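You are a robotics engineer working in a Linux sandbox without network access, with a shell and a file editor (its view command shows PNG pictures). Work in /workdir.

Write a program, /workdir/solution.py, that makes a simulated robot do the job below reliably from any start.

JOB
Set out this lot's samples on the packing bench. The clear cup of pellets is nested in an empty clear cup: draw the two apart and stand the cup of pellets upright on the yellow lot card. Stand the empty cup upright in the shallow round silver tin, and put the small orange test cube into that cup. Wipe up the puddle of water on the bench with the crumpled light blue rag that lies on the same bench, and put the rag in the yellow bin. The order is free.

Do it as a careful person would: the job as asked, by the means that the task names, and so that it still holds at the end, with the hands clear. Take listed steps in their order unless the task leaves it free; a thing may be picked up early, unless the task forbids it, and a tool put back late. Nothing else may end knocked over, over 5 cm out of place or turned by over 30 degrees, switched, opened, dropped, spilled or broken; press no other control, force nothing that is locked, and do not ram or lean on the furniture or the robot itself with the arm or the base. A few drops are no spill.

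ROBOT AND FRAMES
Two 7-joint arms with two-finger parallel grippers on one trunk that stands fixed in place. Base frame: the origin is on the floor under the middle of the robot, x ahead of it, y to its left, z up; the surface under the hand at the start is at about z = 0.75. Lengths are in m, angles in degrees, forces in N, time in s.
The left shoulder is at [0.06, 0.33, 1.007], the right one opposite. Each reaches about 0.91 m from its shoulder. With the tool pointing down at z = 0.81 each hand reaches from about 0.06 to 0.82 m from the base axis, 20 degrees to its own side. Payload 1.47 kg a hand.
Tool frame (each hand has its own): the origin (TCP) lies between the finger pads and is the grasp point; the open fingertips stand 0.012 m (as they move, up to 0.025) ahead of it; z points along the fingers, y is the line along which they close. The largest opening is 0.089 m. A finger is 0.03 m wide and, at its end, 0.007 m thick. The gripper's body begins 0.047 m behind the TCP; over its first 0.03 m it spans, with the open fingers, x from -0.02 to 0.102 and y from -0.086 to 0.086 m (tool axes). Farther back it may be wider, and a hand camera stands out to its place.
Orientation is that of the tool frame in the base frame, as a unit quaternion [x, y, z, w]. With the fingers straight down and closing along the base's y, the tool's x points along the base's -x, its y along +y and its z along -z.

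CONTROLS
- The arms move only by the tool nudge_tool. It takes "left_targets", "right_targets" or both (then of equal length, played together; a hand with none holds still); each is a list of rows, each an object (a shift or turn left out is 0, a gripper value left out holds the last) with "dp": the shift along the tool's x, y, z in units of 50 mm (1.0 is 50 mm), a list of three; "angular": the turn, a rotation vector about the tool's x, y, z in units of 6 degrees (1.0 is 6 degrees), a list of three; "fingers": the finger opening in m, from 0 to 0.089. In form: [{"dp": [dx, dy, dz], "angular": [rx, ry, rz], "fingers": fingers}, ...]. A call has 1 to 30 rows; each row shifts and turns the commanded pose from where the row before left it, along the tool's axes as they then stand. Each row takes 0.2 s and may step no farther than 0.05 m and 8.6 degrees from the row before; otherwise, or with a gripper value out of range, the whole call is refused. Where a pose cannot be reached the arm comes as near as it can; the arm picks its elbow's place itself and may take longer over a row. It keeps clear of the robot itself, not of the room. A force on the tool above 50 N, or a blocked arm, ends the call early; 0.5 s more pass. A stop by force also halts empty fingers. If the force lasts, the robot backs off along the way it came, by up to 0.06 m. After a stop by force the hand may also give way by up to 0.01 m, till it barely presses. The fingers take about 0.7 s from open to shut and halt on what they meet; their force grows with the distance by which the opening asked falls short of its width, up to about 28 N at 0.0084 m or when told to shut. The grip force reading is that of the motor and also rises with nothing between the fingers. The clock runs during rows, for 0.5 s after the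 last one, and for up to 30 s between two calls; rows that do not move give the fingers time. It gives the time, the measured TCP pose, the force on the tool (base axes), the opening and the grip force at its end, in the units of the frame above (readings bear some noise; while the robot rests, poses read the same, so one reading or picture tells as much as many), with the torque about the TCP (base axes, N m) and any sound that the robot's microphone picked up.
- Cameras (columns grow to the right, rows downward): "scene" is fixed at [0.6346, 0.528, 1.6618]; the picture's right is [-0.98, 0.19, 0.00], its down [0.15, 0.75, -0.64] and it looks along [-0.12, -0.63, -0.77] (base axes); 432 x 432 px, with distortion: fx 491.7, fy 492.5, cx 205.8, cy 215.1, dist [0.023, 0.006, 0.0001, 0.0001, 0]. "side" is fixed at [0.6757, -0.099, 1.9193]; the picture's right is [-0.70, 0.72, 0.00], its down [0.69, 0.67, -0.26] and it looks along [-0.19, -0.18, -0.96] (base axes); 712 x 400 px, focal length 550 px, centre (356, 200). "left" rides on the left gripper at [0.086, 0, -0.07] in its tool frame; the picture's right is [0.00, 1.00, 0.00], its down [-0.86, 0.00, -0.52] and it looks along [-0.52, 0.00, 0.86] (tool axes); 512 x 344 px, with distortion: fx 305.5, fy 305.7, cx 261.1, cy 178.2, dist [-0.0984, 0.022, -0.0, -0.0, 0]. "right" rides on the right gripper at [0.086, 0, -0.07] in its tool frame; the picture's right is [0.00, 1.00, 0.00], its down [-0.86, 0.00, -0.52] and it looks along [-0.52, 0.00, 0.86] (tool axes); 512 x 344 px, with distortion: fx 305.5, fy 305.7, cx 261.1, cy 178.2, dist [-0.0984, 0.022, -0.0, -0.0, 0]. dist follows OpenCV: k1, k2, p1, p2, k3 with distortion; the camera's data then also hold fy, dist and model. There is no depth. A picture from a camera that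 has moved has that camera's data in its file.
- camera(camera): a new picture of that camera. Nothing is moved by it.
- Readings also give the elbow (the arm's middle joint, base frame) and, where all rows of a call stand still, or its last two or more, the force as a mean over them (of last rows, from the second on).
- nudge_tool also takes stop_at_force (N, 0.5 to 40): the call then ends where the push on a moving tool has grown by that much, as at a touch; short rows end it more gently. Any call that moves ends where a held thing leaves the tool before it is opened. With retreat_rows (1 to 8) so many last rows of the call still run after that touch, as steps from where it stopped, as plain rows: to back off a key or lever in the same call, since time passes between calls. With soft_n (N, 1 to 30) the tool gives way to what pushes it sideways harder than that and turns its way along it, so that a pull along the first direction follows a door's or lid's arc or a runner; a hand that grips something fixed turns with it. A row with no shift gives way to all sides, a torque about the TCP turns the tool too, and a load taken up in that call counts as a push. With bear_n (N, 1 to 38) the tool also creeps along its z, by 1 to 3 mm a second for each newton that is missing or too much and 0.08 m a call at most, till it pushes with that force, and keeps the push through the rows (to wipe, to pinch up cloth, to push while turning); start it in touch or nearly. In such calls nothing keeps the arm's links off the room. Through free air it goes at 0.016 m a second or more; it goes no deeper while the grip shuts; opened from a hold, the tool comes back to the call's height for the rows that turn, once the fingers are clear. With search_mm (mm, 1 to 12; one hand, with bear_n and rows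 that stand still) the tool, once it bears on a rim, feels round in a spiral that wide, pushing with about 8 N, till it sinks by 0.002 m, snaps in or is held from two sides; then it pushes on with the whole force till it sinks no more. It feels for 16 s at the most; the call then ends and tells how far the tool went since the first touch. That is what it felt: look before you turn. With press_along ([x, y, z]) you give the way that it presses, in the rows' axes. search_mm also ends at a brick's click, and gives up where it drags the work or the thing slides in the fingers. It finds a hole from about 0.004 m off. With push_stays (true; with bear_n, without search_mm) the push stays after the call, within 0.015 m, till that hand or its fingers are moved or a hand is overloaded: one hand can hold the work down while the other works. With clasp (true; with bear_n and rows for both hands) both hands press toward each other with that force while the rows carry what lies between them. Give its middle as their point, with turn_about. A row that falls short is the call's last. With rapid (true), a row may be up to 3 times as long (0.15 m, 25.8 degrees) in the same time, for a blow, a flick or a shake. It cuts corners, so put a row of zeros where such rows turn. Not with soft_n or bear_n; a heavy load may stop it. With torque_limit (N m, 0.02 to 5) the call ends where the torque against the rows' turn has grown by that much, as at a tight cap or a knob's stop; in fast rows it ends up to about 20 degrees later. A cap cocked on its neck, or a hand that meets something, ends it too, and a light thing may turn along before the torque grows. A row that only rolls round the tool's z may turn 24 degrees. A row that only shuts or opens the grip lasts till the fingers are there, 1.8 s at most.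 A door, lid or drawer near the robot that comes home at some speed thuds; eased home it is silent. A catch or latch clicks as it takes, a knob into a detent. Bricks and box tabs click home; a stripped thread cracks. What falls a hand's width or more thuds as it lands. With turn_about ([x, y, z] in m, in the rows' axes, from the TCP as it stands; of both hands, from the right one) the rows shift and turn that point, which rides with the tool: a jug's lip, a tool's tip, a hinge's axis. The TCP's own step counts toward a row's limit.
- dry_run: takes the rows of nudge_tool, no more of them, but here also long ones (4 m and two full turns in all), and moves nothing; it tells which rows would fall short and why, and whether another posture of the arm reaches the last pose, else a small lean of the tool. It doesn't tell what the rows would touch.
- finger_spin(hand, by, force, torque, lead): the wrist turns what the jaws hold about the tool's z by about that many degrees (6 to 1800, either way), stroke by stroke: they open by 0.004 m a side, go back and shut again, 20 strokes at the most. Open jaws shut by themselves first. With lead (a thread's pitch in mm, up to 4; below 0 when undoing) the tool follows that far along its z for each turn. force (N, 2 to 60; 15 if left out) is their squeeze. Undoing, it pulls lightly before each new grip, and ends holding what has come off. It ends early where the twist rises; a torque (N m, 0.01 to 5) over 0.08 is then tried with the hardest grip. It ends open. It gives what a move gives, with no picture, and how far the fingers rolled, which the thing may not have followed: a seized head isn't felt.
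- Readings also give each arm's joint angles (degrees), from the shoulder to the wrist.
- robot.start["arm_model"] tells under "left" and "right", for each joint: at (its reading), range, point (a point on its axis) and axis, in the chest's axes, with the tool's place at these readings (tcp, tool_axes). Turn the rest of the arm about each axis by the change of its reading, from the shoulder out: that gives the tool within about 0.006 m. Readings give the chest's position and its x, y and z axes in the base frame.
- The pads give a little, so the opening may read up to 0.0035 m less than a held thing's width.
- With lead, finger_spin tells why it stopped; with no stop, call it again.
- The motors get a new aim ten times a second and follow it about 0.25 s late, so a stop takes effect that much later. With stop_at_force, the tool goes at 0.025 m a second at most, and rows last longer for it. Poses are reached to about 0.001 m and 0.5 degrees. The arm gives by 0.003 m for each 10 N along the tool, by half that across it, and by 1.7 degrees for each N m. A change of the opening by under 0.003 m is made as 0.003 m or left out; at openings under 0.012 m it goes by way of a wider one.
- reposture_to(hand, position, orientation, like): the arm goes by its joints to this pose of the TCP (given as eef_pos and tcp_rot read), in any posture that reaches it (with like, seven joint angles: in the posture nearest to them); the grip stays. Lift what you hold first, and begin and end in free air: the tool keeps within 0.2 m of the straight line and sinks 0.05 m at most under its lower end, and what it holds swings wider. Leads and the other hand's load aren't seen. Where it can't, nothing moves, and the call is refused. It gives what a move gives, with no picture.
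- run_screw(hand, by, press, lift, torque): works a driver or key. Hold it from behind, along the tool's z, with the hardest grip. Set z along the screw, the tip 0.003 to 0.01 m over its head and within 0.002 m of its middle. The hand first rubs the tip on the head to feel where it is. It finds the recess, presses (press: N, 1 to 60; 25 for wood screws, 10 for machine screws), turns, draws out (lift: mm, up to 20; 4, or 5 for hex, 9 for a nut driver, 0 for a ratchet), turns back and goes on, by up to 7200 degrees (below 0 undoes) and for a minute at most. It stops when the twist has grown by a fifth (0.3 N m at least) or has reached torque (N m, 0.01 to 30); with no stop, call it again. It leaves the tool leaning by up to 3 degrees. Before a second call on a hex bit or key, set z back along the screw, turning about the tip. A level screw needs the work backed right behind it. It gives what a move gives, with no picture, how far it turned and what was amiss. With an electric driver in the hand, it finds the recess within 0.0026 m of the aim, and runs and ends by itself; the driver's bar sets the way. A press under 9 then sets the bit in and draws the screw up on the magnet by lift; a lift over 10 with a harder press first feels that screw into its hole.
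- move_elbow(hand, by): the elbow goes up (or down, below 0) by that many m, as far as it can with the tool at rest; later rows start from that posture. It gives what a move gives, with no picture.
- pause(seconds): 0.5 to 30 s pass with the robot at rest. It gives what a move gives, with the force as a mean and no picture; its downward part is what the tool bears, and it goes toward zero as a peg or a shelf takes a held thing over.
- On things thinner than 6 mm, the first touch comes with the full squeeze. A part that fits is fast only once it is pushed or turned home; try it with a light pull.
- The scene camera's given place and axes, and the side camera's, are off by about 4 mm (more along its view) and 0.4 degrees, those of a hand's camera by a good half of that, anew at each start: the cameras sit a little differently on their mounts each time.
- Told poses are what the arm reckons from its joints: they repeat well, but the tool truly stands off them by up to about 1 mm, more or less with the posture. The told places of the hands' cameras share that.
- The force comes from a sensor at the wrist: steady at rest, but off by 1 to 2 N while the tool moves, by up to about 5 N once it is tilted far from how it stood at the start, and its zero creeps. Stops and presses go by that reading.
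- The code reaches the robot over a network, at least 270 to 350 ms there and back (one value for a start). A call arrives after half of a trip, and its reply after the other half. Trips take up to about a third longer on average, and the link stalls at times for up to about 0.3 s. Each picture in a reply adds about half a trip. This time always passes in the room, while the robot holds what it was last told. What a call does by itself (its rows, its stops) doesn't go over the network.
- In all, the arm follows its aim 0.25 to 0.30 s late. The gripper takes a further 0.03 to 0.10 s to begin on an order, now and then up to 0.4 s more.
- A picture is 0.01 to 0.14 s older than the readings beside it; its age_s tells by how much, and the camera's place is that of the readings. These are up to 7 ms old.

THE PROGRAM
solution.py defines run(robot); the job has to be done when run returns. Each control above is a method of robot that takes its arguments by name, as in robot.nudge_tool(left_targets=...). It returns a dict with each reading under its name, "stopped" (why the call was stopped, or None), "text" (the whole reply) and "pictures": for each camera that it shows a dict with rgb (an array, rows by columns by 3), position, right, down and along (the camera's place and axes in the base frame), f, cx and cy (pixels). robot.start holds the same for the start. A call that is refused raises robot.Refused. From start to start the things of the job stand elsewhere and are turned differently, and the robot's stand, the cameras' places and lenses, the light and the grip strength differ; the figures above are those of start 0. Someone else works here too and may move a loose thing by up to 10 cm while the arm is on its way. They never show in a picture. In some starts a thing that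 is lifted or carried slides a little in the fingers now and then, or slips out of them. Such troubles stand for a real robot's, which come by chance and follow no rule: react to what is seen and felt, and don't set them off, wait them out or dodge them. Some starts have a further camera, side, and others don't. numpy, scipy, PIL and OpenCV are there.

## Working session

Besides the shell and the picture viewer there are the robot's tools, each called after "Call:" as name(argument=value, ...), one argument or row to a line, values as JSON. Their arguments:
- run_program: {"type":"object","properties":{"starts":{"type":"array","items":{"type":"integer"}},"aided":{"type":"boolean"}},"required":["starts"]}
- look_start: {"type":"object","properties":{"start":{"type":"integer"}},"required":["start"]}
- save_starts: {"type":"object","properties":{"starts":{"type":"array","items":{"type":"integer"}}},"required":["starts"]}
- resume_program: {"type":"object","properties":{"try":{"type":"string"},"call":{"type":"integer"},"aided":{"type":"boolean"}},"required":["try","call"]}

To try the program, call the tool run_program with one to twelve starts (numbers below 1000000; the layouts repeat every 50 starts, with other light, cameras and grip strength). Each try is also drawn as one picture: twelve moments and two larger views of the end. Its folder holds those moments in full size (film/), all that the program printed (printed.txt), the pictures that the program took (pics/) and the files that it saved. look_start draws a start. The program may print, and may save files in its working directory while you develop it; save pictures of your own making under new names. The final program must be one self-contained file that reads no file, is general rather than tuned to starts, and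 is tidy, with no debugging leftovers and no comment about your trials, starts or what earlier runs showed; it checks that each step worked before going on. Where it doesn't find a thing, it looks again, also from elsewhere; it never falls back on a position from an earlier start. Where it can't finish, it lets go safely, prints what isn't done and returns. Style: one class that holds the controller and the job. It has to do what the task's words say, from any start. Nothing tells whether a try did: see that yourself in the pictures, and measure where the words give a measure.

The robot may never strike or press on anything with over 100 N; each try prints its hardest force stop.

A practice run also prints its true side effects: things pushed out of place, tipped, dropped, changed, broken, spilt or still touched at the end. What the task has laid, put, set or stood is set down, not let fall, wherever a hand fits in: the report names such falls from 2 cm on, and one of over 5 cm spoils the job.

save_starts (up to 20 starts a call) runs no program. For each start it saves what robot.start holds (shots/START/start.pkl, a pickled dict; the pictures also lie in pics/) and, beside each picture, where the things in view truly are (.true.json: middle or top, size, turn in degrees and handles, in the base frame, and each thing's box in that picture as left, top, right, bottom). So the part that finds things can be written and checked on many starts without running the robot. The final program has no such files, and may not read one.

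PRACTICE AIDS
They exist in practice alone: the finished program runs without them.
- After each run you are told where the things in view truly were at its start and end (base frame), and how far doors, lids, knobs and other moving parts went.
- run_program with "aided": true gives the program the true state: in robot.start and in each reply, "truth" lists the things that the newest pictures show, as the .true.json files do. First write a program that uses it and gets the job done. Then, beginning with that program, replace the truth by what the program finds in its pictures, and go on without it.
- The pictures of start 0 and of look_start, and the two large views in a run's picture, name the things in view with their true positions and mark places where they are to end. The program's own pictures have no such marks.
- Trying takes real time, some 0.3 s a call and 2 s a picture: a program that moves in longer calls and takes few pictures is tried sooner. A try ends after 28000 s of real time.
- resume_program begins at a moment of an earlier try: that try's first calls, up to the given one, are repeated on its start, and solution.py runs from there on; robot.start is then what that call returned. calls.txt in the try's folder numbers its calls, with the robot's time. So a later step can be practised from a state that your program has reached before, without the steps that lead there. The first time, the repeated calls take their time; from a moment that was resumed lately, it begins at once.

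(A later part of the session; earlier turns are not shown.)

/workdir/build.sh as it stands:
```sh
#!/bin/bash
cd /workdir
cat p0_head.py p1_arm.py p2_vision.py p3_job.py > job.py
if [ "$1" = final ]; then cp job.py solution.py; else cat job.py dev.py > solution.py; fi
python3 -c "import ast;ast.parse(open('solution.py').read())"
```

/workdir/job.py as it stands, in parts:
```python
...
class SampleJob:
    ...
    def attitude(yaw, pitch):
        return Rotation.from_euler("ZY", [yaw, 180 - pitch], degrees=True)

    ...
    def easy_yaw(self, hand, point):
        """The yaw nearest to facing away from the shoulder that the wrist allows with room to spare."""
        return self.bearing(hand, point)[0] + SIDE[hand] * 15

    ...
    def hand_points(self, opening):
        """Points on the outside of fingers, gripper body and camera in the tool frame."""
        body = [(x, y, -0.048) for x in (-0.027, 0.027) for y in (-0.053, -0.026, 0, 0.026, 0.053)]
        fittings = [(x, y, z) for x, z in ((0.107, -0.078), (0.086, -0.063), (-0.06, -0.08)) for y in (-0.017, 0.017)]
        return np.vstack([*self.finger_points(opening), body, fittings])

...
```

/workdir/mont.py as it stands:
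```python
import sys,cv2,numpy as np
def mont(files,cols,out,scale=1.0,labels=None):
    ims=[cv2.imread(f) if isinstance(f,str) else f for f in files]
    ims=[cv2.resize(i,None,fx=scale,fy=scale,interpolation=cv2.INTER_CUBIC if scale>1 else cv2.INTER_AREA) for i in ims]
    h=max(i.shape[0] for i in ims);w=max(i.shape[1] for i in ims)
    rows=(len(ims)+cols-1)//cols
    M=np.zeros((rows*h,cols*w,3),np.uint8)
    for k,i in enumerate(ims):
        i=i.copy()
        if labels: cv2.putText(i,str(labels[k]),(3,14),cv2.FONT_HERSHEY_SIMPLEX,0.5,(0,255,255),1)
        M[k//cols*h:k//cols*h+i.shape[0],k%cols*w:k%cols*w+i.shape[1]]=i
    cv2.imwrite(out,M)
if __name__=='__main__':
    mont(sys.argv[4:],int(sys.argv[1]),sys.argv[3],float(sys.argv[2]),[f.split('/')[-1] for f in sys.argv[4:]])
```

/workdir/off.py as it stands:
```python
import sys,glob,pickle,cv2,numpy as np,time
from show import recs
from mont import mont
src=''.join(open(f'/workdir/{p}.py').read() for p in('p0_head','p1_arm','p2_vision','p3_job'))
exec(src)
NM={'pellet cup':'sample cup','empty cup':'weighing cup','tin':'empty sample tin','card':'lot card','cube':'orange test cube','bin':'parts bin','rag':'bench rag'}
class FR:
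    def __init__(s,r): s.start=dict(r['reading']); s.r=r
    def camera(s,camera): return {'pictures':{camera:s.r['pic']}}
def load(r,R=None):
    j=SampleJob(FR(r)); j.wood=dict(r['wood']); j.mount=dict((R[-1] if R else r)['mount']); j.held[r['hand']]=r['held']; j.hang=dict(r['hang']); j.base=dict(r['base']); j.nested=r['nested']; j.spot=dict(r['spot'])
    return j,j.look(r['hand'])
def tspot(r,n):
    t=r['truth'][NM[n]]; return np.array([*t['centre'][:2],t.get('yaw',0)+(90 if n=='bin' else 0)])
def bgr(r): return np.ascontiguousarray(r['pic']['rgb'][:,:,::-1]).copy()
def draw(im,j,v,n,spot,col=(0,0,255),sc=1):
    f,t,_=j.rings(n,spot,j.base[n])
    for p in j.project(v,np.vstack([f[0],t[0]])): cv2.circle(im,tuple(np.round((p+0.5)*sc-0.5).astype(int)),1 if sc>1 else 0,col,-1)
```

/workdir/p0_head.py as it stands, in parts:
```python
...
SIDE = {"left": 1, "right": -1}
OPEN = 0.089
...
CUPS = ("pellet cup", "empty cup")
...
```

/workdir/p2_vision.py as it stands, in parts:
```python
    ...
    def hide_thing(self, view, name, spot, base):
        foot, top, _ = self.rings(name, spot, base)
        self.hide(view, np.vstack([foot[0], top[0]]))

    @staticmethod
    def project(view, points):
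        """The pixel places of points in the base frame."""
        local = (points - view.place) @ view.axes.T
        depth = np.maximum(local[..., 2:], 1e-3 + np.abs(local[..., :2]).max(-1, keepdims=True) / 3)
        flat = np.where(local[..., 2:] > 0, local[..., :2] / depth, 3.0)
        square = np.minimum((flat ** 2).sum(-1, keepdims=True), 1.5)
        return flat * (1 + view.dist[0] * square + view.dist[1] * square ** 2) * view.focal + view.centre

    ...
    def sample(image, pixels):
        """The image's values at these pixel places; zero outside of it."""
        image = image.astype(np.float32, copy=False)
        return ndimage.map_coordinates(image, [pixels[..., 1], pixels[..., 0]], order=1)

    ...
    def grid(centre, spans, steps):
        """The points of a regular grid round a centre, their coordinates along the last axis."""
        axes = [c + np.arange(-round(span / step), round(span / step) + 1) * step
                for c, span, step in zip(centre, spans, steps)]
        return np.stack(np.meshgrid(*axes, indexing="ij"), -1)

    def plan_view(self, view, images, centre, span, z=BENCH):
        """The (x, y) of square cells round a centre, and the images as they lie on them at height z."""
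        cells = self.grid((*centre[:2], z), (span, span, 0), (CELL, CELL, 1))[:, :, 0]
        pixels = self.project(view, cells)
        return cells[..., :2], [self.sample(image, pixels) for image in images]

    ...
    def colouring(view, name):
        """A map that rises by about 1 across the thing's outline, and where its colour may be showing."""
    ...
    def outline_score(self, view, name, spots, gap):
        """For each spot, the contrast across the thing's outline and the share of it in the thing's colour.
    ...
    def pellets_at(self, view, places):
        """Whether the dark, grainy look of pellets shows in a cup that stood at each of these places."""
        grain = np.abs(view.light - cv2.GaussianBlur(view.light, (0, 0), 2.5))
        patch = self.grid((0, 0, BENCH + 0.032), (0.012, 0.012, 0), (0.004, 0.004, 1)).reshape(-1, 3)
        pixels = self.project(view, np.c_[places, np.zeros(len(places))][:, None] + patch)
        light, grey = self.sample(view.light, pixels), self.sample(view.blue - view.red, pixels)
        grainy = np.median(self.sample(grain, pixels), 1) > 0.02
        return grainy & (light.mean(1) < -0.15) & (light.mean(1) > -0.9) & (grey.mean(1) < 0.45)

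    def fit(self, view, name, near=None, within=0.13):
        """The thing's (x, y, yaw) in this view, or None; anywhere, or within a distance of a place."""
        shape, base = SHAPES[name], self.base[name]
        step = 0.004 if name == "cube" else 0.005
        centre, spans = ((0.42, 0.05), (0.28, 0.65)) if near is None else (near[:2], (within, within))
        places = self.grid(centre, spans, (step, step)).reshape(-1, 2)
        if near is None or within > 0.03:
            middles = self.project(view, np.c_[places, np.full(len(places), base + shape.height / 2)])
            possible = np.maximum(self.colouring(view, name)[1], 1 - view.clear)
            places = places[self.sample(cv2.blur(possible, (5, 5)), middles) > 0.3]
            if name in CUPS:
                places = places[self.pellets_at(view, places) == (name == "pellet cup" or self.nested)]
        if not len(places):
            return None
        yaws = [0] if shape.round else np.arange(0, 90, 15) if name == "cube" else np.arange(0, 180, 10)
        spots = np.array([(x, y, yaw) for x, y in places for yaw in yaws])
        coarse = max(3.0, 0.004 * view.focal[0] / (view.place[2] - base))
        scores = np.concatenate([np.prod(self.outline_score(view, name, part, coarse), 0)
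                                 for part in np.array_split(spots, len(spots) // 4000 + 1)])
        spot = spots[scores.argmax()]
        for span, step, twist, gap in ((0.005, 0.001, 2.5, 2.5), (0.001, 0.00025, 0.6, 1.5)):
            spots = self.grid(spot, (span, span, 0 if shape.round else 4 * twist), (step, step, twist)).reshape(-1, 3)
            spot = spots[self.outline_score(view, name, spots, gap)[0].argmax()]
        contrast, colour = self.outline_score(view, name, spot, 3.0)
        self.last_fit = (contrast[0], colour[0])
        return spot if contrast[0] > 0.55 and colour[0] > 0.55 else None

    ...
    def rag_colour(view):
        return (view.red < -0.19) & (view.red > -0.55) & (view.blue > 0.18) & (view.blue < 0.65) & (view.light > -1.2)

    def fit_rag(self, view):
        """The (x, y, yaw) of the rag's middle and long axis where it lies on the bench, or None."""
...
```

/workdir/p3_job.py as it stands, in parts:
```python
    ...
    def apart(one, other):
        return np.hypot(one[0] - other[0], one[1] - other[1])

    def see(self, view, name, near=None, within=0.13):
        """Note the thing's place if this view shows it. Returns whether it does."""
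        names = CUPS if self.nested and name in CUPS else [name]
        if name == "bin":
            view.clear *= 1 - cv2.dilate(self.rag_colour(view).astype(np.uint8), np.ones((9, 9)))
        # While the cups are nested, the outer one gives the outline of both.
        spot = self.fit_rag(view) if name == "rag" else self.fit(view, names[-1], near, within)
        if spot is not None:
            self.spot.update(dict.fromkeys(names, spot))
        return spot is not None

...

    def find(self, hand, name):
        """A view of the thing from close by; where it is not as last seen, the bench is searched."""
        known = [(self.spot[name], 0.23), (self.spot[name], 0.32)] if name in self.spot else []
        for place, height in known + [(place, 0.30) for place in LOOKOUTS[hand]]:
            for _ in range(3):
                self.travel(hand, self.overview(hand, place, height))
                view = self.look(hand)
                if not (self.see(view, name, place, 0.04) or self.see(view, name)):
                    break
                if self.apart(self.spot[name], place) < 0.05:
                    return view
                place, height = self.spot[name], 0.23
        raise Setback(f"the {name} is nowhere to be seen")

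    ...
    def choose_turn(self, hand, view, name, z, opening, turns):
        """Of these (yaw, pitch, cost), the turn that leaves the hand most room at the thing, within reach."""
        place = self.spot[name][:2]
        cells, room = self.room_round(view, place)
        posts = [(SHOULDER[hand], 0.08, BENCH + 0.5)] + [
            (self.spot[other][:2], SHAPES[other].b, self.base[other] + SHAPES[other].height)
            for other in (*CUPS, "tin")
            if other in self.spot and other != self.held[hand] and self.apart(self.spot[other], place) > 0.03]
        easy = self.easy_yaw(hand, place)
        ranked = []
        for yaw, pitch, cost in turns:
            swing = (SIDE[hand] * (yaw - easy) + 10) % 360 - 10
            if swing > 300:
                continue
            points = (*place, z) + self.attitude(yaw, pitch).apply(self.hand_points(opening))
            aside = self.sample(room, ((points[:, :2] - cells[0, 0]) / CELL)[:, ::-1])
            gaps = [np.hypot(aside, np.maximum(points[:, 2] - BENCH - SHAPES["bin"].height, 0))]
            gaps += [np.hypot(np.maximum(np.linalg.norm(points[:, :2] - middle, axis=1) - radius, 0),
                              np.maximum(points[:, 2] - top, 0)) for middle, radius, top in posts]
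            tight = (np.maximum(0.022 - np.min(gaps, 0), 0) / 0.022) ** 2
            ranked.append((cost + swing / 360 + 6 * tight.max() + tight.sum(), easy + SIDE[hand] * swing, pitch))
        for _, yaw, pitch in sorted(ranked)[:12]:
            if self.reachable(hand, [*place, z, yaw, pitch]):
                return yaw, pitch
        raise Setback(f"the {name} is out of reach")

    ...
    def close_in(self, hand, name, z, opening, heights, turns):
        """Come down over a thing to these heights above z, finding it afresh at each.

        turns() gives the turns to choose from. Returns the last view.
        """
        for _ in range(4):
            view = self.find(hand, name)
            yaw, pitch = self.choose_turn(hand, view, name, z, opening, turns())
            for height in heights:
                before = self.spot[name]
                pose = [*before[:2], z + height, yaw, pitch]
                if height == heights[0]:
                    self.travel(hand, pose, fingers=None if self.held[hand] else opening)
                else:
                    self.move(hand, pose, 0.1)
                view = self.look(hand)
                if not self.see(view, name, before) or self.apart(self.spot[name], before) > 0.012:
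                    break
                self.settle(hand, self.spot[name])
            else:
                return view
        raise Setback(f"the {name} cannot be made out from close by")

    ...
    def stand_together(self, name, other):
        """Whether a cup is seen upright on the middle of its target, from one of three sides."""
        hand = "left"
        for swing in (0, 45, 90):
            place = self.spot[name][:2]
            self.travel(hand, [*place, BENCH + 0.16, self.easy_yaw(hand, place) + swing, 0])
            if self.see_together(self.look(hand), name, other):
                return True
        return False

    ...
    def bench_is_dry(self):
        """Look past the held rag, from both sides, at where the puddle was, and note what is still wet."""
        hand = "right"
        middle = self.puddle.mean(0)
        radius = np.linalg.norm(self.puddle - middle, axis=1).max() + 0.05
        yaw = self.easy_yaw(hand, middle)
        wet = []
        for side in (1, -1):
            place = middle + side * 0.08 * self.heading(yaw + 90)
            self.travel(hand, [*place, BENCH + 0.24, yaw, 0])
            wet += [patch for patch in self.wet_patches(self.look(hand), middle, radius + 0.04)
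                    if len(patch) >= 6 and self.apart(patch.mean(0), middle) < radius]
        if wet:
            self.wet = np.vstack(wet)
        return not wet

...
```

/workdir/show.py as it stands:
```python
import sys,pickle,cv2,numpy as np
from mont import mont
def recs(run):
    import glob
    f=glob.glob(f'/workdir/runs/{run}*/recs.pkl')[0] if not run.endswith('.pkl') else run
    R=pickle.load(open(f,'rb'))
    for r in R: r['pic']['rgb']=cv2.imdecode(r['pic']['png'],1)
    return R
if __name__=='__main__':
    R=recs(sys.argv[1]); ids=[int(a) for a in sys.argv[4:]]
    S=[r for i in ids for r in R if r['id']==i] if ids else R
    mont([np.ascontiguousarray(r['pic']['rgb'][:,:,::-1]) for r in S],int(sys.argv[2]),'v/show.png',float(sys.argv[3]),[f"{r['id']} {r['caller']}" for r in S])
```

View /workdir/v/show.png

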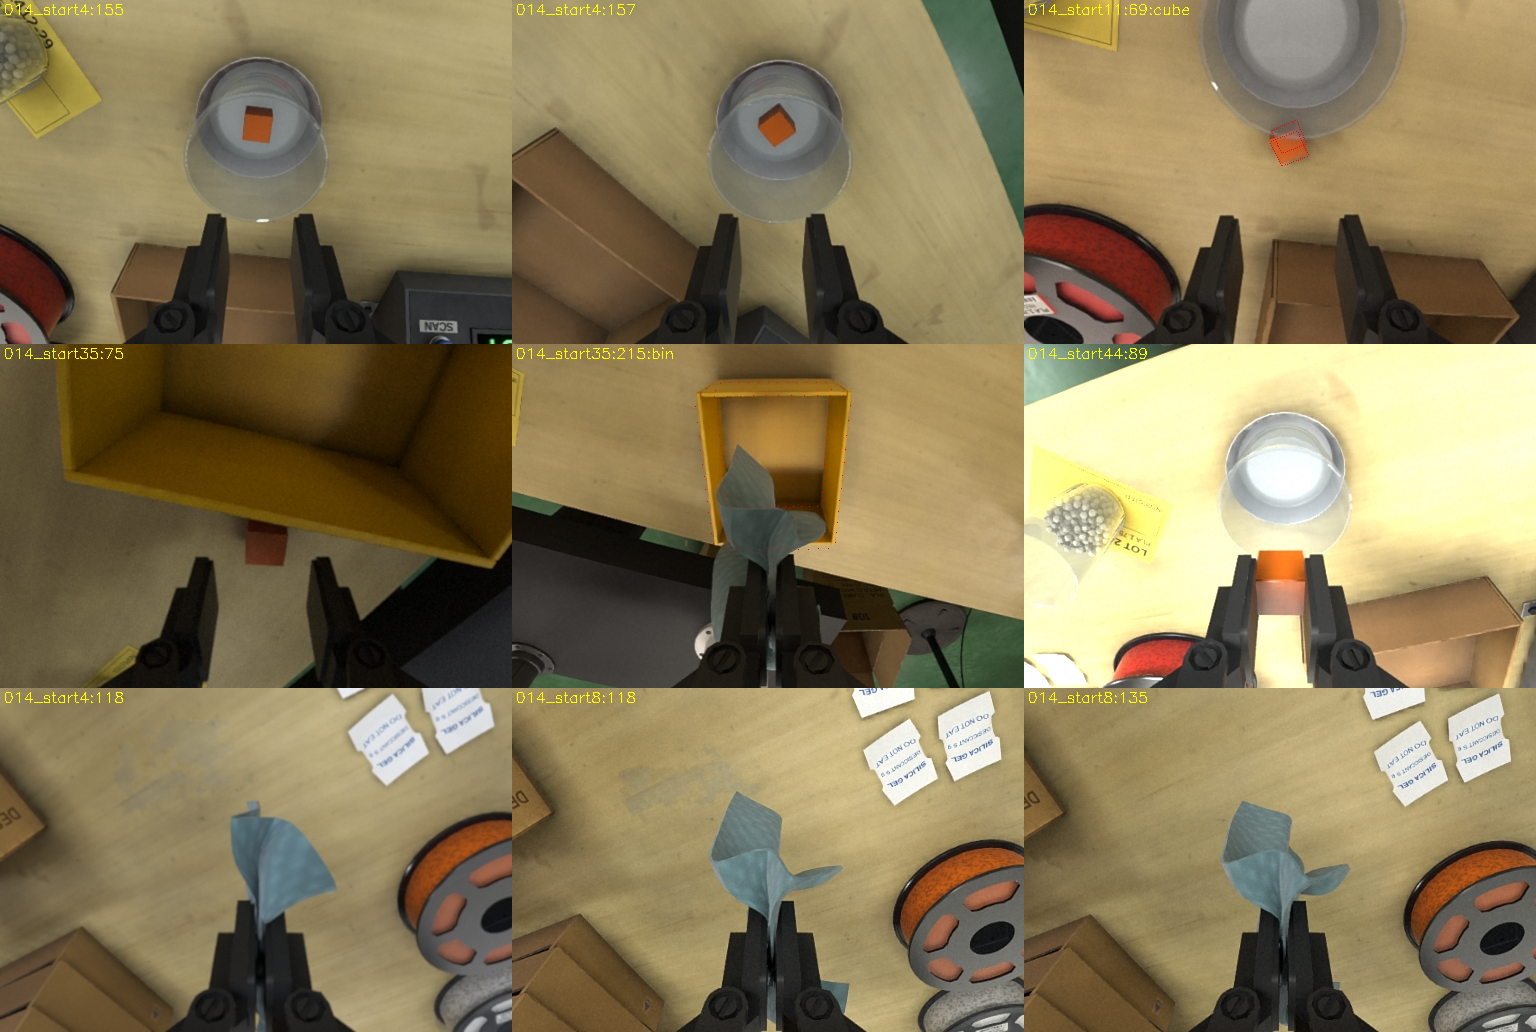

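```bash
cd /workdir && head -30 runs/009_start1/calls.txt | cut -c1-200; grep -c truth runs/009_start1/solution.py runs/010_start1/solution.py; cat runs/009_start1/printed.txt | head -40 | cut -c1-200
```

```text
1 2.4 s nudge_tool
2 5.4 s nudge_tool
3 7.1 s nudge_tool
4 9.5 s nudge_tool
5 12.8 s nudge_tool
6 13.1 s camera
7 17.0 s nudge_tool
8 17.3 s camera
9 19.4 s nudge_tool
10 21.3 s nudge_tool
11 21.6 s camera
12 23.5 s nudge_tool
13 25.2 s nudge_tool
14 25.5 s camera
15 28.8 s nudge_tool
16 29.1 s camera
17 32.3 s nudge_tool
18 33.8 s nudge_tool
19 35.1 s nudge_tool
20 36.6 s nudge_tool
21 38.0 s nudge_tool
22 40.5 s nudge_tool
23 45.6 s nudge_tool
24 46.0 s camera
25 48.2 s nudge_tool
26 50.1 s nudge_tool
27 50.5 s camera
28 52.1 s nudge_tool
29 54.0 s nudge_tool
30 54.4 s camera
runs/009_start1/solution.py:1
runs/010_start1/solution.py:2
right t 2.4 pos [0.4504, -0.4703, 1.05] err [ 0.4 -0.3  0. ] F [0.0, 0.3, 0.5] w 0.0887 g 0.0 q7 -166.6 stop 
left t 5.4 pos [0.4005, -0.0802, 0.9211] err [ 0.5 -0.2  1.1] F [0.2, 0.0, 0.0] w 0.0887 g 0.1 q7 -130.7 stop 
left t 7.1 pos [0.4004, -0.0797, 0.8521] err [0.4 0.3 0.6] F [-0.1, 0.0, 0.2] w 0.0887 g 0.1 q7 -131.0 stop 
left t 9.5 pos [0.4004, -0.0798, 0.8533] err None F [-0.1, 0.2, 2.8] w 0.0653 g 23.4 q7 -130.9 stop 
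left t 12.8 pos [0.4003, -0.0803, 0.9449] err [ 0.3 -0.3 -0.1] F [0.3, 0.0, -0.6] w 0.0653 g 23.0 q7 -130.2 stop 
left t 17.0 pos [0.3226, 0.1786, 0.945] err [-0.4 -0.4 -0. ] F [0.2, -0.2, -1.0] w 0.0653 g 22.9 q7 -142.4 stop 
left t 19.4 pos [0.3231, 0.1783, 0.8556] err [ 0.1 -0.7 -0.4] F [-0.3, -0.1, -0.9] w 0.0653 g 22.1 q7 -142.8 stop 
left t 21.3 pos [0.323, 0.178, 0.8504] err [ 0.  -1.  10.4] F [0.2, 0.0, 0.1] w 0.0653 g 23.1 q7 -142.8 stop stopped in row 5 (left hand): the force on the tool changed by as much
   sample cup ([0.322, 0.178, 0.796], 0, -90.0)
left t 23.5 pos [0.3231, 0.178, 0.8504] err None F [0.1, 0.1, 0.3] w 0.0887 g 0.0 q7 -142.8 stop 
left t 25.2 pos [0.3226, 0.1797, 0.92] err [-0.4  0.7  0. ] F [0.3, 0.1, -0.1] w 0.0887 g 0.0 q7 -142.5 stop 
   sample cup ([0.322, 0.178, 0.796], 0, -90.0)
left t 28.8 pos [0.4006, -0.0783, 0.9216] err [0.6 1.7 1.6] F [0.2, -0.1, -0.1] w 0.0887 g 0.0 q7 -130.8 stop 
left t 32.3 pos [0.3999, -0.0799, 0.8247] err [-0.1  0.1 -0.3] F [0.4, 0.2, -0.1] w 0.0887 g 0.1 q7 -131.9 stop 
left t 33.8 pos [0.3999, -0.0799, 0.8247] err None F [0.5, 0.1, 0.0] w 0.0801 g 0.1 q7 -131.9 stop 
left t 35.1 pos [0.3999, -0.08, 0.8251] err None F [0.2, 0.2, 0.9] w 0.0789 g 3.4 q7 -131.9 stop 
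left t 36.6 pos [0.4004, -0.0799, 0.8257] err None F [0.0, 0.1, 2.6] w 0.0775 g 10.3 q7 -131.8 stop 
left t 38.0 pos [0.4006, -0.0801, 0.826] err None F [0.5, 0.3, 2.8] w 0.0768 g 15.0 q7 -131.8 stop 
left t 40.5 pos [0.3998, -0.0798, 0.9394] err [-0.2  0.2 -0.6] F [0.1, 0.3, -0.2] w 0.0768 g 14.2 q7 -130.5 stop 
left t 45.6 pos [0.274, 0.3102, 0.9386] err [-3.  -0.8 -1.4] F [0.1, 0.1, -0.2] w 0.0763 g 14.0 q7 -154.3 stop 
left t 48.2 pos [0.2774, 0.3104, 0.834] err [ 0.4 -0.6 -1. ] F [0.1, 0.1, -0.1] w 0.0763 g 14.2 q7 -153.9 stop 
left t 50.1 pos [0.2781, 0.3107, 0.8295] err [ 1.1 -0.3 14.5] F [0.2, 0.0, 0.3] w 0.0763 g 14.4 q7 -153.8 stop stopped in row 5 (left hand): the force on the tool changed by as much
   weighing cup ([0.277, 0.311, 0.794], 0, -93.0)
left t 52.1 pos [0.2782, 0.3107, 0.8295] err None F [0.1, 0.1, 0.1] w 0.0884 g 0.1 q7 -153.9 stop 
left t 54.0 pos [0.2766, 0.3112, 0.9196] err [-0.4  0.2 -0.4] F [0.2, 0.0, -0.2] w 0.0884 g 0.1 q7 -154.3 stop 
left t 57.4 pos [0.2637, 0.019, 0.9206] err [-0.3  0.   0.6] F [0.3, -0.1, 0.3] w 0.0399 g 0.1 q7 -66.3 stop 
left t 59.7 pos [0.2629, 0.0187, 0.7876] err [-1.1 -0.3  0.6] F [0.0, 0.0, 0.0] w 0.0399 g 0.1 q7 -61.5 stop 
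left t 62.1 pos [0.2632, 0.0189, 0.7876] err None F [0.1, 0.1, -0.2] w 0.0121 g 0.1 q7 -61.5 stop 
left t 64.3 pos [0.2636, 0.0197, 0.9211] err [-0.4  0.7  1.1] F [0.2, 0.0, 0.1] w 0.0121 g 0.1 q7 -66.6 stop 
left t 67.8 pos [0.2769, 0.3111, 0.9205] err [-0.1  0.1  0.5] F [0.4, 0.1, 0.1] w 0.0121 g 0.1 q7 -154.4 stop 
left t 70.0 pos [0.2767, 0.3105, 0.8502] err [-0.3 -0.5  0.2] F [0.5, -0.2, 0.3] w 0.0121 g 0.0 q7 -154.1 stop 
left t 74.5 pos [0.2778, 0.3108, 0.8035] err [ 0.8 -0.2 18.5] F [-1.1, 0.2, 3.1] w 0.0121 g 0.1 q7 -153.5 stop stopped in row 18 (left hand): the force on the tool changed by as muc
   orange test cube ([0.32, -0.044, 0.76], 0, -29.0)
   weighing cup ([0.277, 0.311, 0.794], 0, -93.0)
```

```bash
cd /workdir && python3 - <<'E'
s=open('p2_vision.py').read()
a=s.index('        if near is None or within > 0.03:'); b=s.index('        if not len(places):')
s=s[:a]+'''        reach = 0.75 * shape.b
        probes = self.grid((0, 0, base + shape.height / 2), (reach, reach, 0), (reach, reach, 1)).reshape(-1, 3)
        possible = np.maximum(self.colouring(view, name)[1], 1 - view.clear)
        keep = self.sample(possible, self.project(view, self.spread(probes, places))).mean(1) > 0.4
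        if name in CUPS:
            keep[keep] = self.pellets_at(view, places[keep]) == (name == "pellet cup" or self.nested)
        places = places[keep]
'''+s[b:]
s=s.replace('''        pixels = self.project(view, np.c_[places, np.zeros(len(places))][:, None] + patch)
''','''        pixels = self.project(view, self.spread(patch, places))
''')
s=s.replace('''    def plan_view(''','''    @staticmethod
    def spread(points, places):
        """The points, shifted to each of these (x, y)."""
        return np.c_[places, np.zeros(len(places))][:, None] + points

    def plan_view(''')
open('p2_vision.py','w').write(s)

s=open('p3_job.py').read()
a=s.index('    def see(self'); b=s.index('    def find(self')
s=s[:a]+'''    def uncovered(self, view, name):
        """The view less what may cover this thing or pass for it."""
        view = SimpleNamespace(**{**vars(view), "clear": view.clear.copy()})
        other = {"card": "pellet cup", "empty cup": "tin"}.get(name)
        if other in self.spot and other != self.held["left"]:
            self.hide_thing(view, other, self.spot[other], self.base[other])
        if name == "bin":
            view.clear *= 1 - cv2.dilate(self.rag_colour(view).astype(np.uint8), np.ones((9, 9)))
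        return view

    def see(self, view, name, near=None, within=0.13):
        """Note the thing's place if this view shows it. Returns whether it does."""
        names = CUPS if self.nested and name in CUPS else [name]
        outer = names[-1]  # while the cups are nested, the outer one gives the outline of both
        spot = self.fit_rag(view) if name == "rag" else self.fit(self.uncovered(view, outer), outer, near, within)
        if spot is not None:
            self.spot.update(dict.fromkeys(names, spot))
        return spot is not None

    def see_again(self, view, name, within=0.13):
        """Whether the thing is seen near its noted place, or enough of it shows right there."""
        outer = "empty cup" if self.nested and name in CUPS else name
        return (self.see(view, name, self.spot[name], within)
                or min(self.outline_score(self.uncovered(view, outer), outer, self.spot[name], 3.0)) > 0.3)

    def see_together(self, view, name, other):
        """Whether the view shows two things that share a spot."""
        return (self.see_again(view, name)
                and (self.see(view, other, self.spot[name], 0.025) or self.see_again(view, other, 0))
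                and self.apart(self.spot[name], self.spot[other]) < 0.013)

'''+s[b:]
s=s.replace('''            tight = (np.maximum(0.022 - np.min(gaps, 0), 0) / 0.022) ** 2
            ranked.append((cost + swing / 360 + 6 * tight.max() + tight.sum(), easy + SIDE[hand] * swing, pitch))
''','''            tight, hidden = np.split((np.maximum(0.022 - np.min(gaps, 0), 0) / 0.022) ** 2, [-len(sight)])
            cost += swing / 360 + 6 * tight.max() + tight.sum() + hidden.max()
            ranked.append((cost, easy + SIDE[hand] * swing, pitch))
''')
s=s.replace('''            points = (*place, z) + self.attitude(yaw, pitch).apply(self.hand_points(opening))
''','''            points = (*place, z) + self.attitude(yaw, pitch).apply(np.vstack([self.hand_points(opening), sight]))
''')
s=s.replace('''        ranked = []
''','''        sight = np.linspace((0.086, 0, -0.10), (0, 0, 0.03), 8)  # the camera's line of sight on the way down
        ranked = []
''')
s=s.replace('''        """Of these (yaw, pitch, cost), the turn that leaves the hand most room at the thing, within reach."""''','''        """Of these (yaw, pitch, cost), the turn within reach that gives most room and a view of the thing."""''')
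s=s.replace('''        for _ in range(4):
            view = self.find(hand, name)
            yaw, pitch = self.choose_turn(hand, view, name, z, opening, turns())
''','''        tried = np.empty(0)
        for _ in range(4):
            view = self.find(hand, name)
            choice = [(yaw, pitch, cost + np.count_nonzero(np.cos(np.radians(tried - yaw)) > 0.7))
                      for yaw, pitch, cost in turns()]
            yaw, pitch = self.choose_turn(hand, view, name, z, opening, choice)
            tried = np.append(tried, yaw)
''')
s=s.replace('''if not self.see(view, name, before) or self.apart(self.spot[name], before) > 0.012:''','''if not self.see_again(view, name) or self.apart(self.spot[name], before) > 0.012:''')
s=s.replace("axis=1).max() + 0.05\n","axis=1).max() + 0.06\n")
open('p3_job.py','w').write(s)
E
./build.sh; cat > t8.py <<'E'
from off import *
C={}
def get(run,i):
    if run not in C: C[run]=recs(run)
    r=[r for r in C[run] if r['id']==i][0]; return (r,*load(r,C[run]))
def f(run,i,n):
    r,j,v=get(run,i); j.last_fit=(0,0); t=time.process_time()
    ok=j.see_again(v,n); print(run,i,n,ok and np.round((j.spot[n]-tspot(r,n))*(1000,1000,1),1),np.round(j.last_fit,2),np.ravel(j.outline_score(j.uncovered(v,n),n,j.spot[n],3)).round(2),round(time.process_time()-t,1))
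def g(run,i,a,b):
    r,j,v=get(run,i); print(run,i,j.see_together(v,a,b),[np.round((j.spot[n]-tspot(r,n))[:2]*1000,1) for n in(a,b)],np.round(j.last_fit,2))
if __name__=='__main__':
  for i in(155,157,159): g('014_start4',i,'tin','empty cup')
  g('014_start44',89,'tin','empty cup');g('014_start4',153,'pellet cup','card')
  f('014_start11',69,'cube');f('014_start35',75,'cube');f('014_start35',215,'bin');f('014_start4',162,'empty cup');f('014_start4',165,'empty cup')
E
python3 t8.py
```

```text
014_start4 155 True [array([ 0. , -0.2]), array([0.3, 0.5])] [0.4  0.99]
014_start4 157 True [array([ 1., -1.]), array([0.3, 0.5])] [0.49 1.  ]
014_start4 159 True [array([ 2. , -0.7]), array([1.3, 0.3])] [0.82 0.86]
014_start44 89 True [array([-2.2, -0.2]), array([-2.7, -0.5])] [0.32 0.67]
014_start4 153 True [array([-0.1, -0.2]), array([ 0.4, -0.2])] [0.92 1.  ]
014_start11 69 cube [ -0.3  -1.  -88.9] [0.52 0.53] [0.51 0.5 ] 0.2
014_start35 75 cube [  0.5   1.3 -88.8] [0.62 0.45] [0.58 0.39] 0.3
014_start35 215 bin [   4.     0.7 -179.9] [0.91 0.97] [0.91 0.97] 0.7
014_start4 162 empty cup [False] [0.06 0.06] [0. 0.] 0.1
014_start4 165 empty cup [ 0.3  0.5 49. ] [0.98 1.  ] [0.98 1.  ] 0.1
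```

```bash
cd /workdir && python3 - <<'E'
s=open('p3_job.py').read()
s=s.replace("self.easy_yaw(hand, place) + swing, 0])\n","self.easy_yaw(hand, place) + swing, 0], fingers=OPEN)\n")
open('p3_job.py','w').write(s)
E
./build.sh; for s in 4 5 6 7 8 9 10 35; do grep -A3 "turn tin" runs/014_start$s/log.txt >/dev/null; awk '/turn cube/{c=1} c&&/see empty cup/{print; exit}' runs/014_start$s/log.txt; done
cat > sm.py <<'E'
# summary of dev runs: sm.py 015
import sys,glob,re,numpy as np,collections
E=collections.defaultdict(list)
for d in sorted(glob.glob(f'/workdir/runs/{sys.argv[1]}_*')):
    L=open(d+'/log.txt').read().splitlines(); out=[]
    for l in L:
        m=re.match(r'\[(\d+) (\d+)s\] see (.*) in (\d+) (NO|\[.*?\]) (err \[(.*?)\])?.*\[(.*?)\] cpu',l)
        if m:
            sc=[float(x) for x in m[8].split()]
            if m[5]=='NO':
                if int(m[1])>11: out.append(f'NO {m[3]}@{m[4]}{sc}')
            elif m[7]:
                e=np.hypot(*[float(x) for x in m[7].split()]); E[m[3]].append((e,*sc))
                if e>(20 if m[3]=='rag' else 5): out.append(f'ERR {m[3]}@{m[4]} {e:.0f}{sc}')
        if 'SETBACK' in l or 'dry' in l or 'sound' in l or 'hear' in l: out.append(l[:110])
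        if 'stopped' in l and 'as much as' not in l and 'changed' not in l: out.append(l[-120:])
    print(d.split('/')[-1],L[-1].split(']')[0]+']',' | '.join(out)[:900])
for n,e in E.items():
    e=np.array(e); print(n,len(e),'err',np.percentile(e[:,0],[50,95,100]).round(1),'contrast',np.percentile(e[:,1],[0,5,50]),'col',np.percentile(e[:,2],[0,5,50]))
E
python3 sm.py 014 | tail -7
```

```text
[79 144s] see empty cup in 78 [0.3693 0.2845 0.    ] err [ 0.3 -0.5] [0.65 0.67] cpu 0.0
[81 145s] see empty cup in 81 [0.3642 0.346  0.    ] err [-1.8 -0. ] [0.62 0.64] cpu 0.0
[80 138s] see empty cup in 79 [0.3925 0.402  0.    ] err [ 0.5 -2. ] [0.63 0.63] cpu 0.0
[80 129s] see empty cup in 79 [0.288  0.1695 0.    ] err [-2.   0.5] [0.65 0.67] cpu 0.0
[79 143s] see empty cup in 77 [0.4198 0.4652 0.    ] err [ 0.8 -0.8] [0.63 0.63] cpu 0.0
[81 134s] see empty cup in 80 [0.3207 0.4335 0.    ] err [-1.3  0.5] [0.68 0.69] cpu 0.0
[78 129s] see empty cup in 78 [0.4162 0.3485 0.    ] err [-2.7 -0.5] [0.6  0.61] cpu 0.0
[168 343s] see empty cup in 168 [0.4312 0.3115 0.    ] err [1.3 0.5] [0.66 0.67] cpu 0.0
tin 107 err [ 1.5 10.4 14.3] contrast [0.57 0.66 0.78] col [0.64  0.888 1.   ]
card 61 err [1.  2.1 3. ] contrast [0.85 0.89 0.92] col [0.84 0.96 1.  ]
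cube 94 err [1.  2.1 2.7] contrast [0.62   0.8565 0.89  ] col [0.56   0.7365 0.97  ]
pellet cup 71 err [ 1.2  2.3 24.5] contrast [0.76 0.77 0.95] col [0.77 0.96 1.  ]
bin 77 err [ 1.5 36.6 37.6] contrast [0.65 0.66 0.95] col [0.69  0.768 1.   ]
rag 30 err [11.6 16.  16.9] contrast [0. 0. 0.] col [0. 0. 0.]
empty cup 142 err [  2.7 201.7 395.5] contrast [0.56  0.601 0.78 ] col [0.61 0.67 0.96]
```

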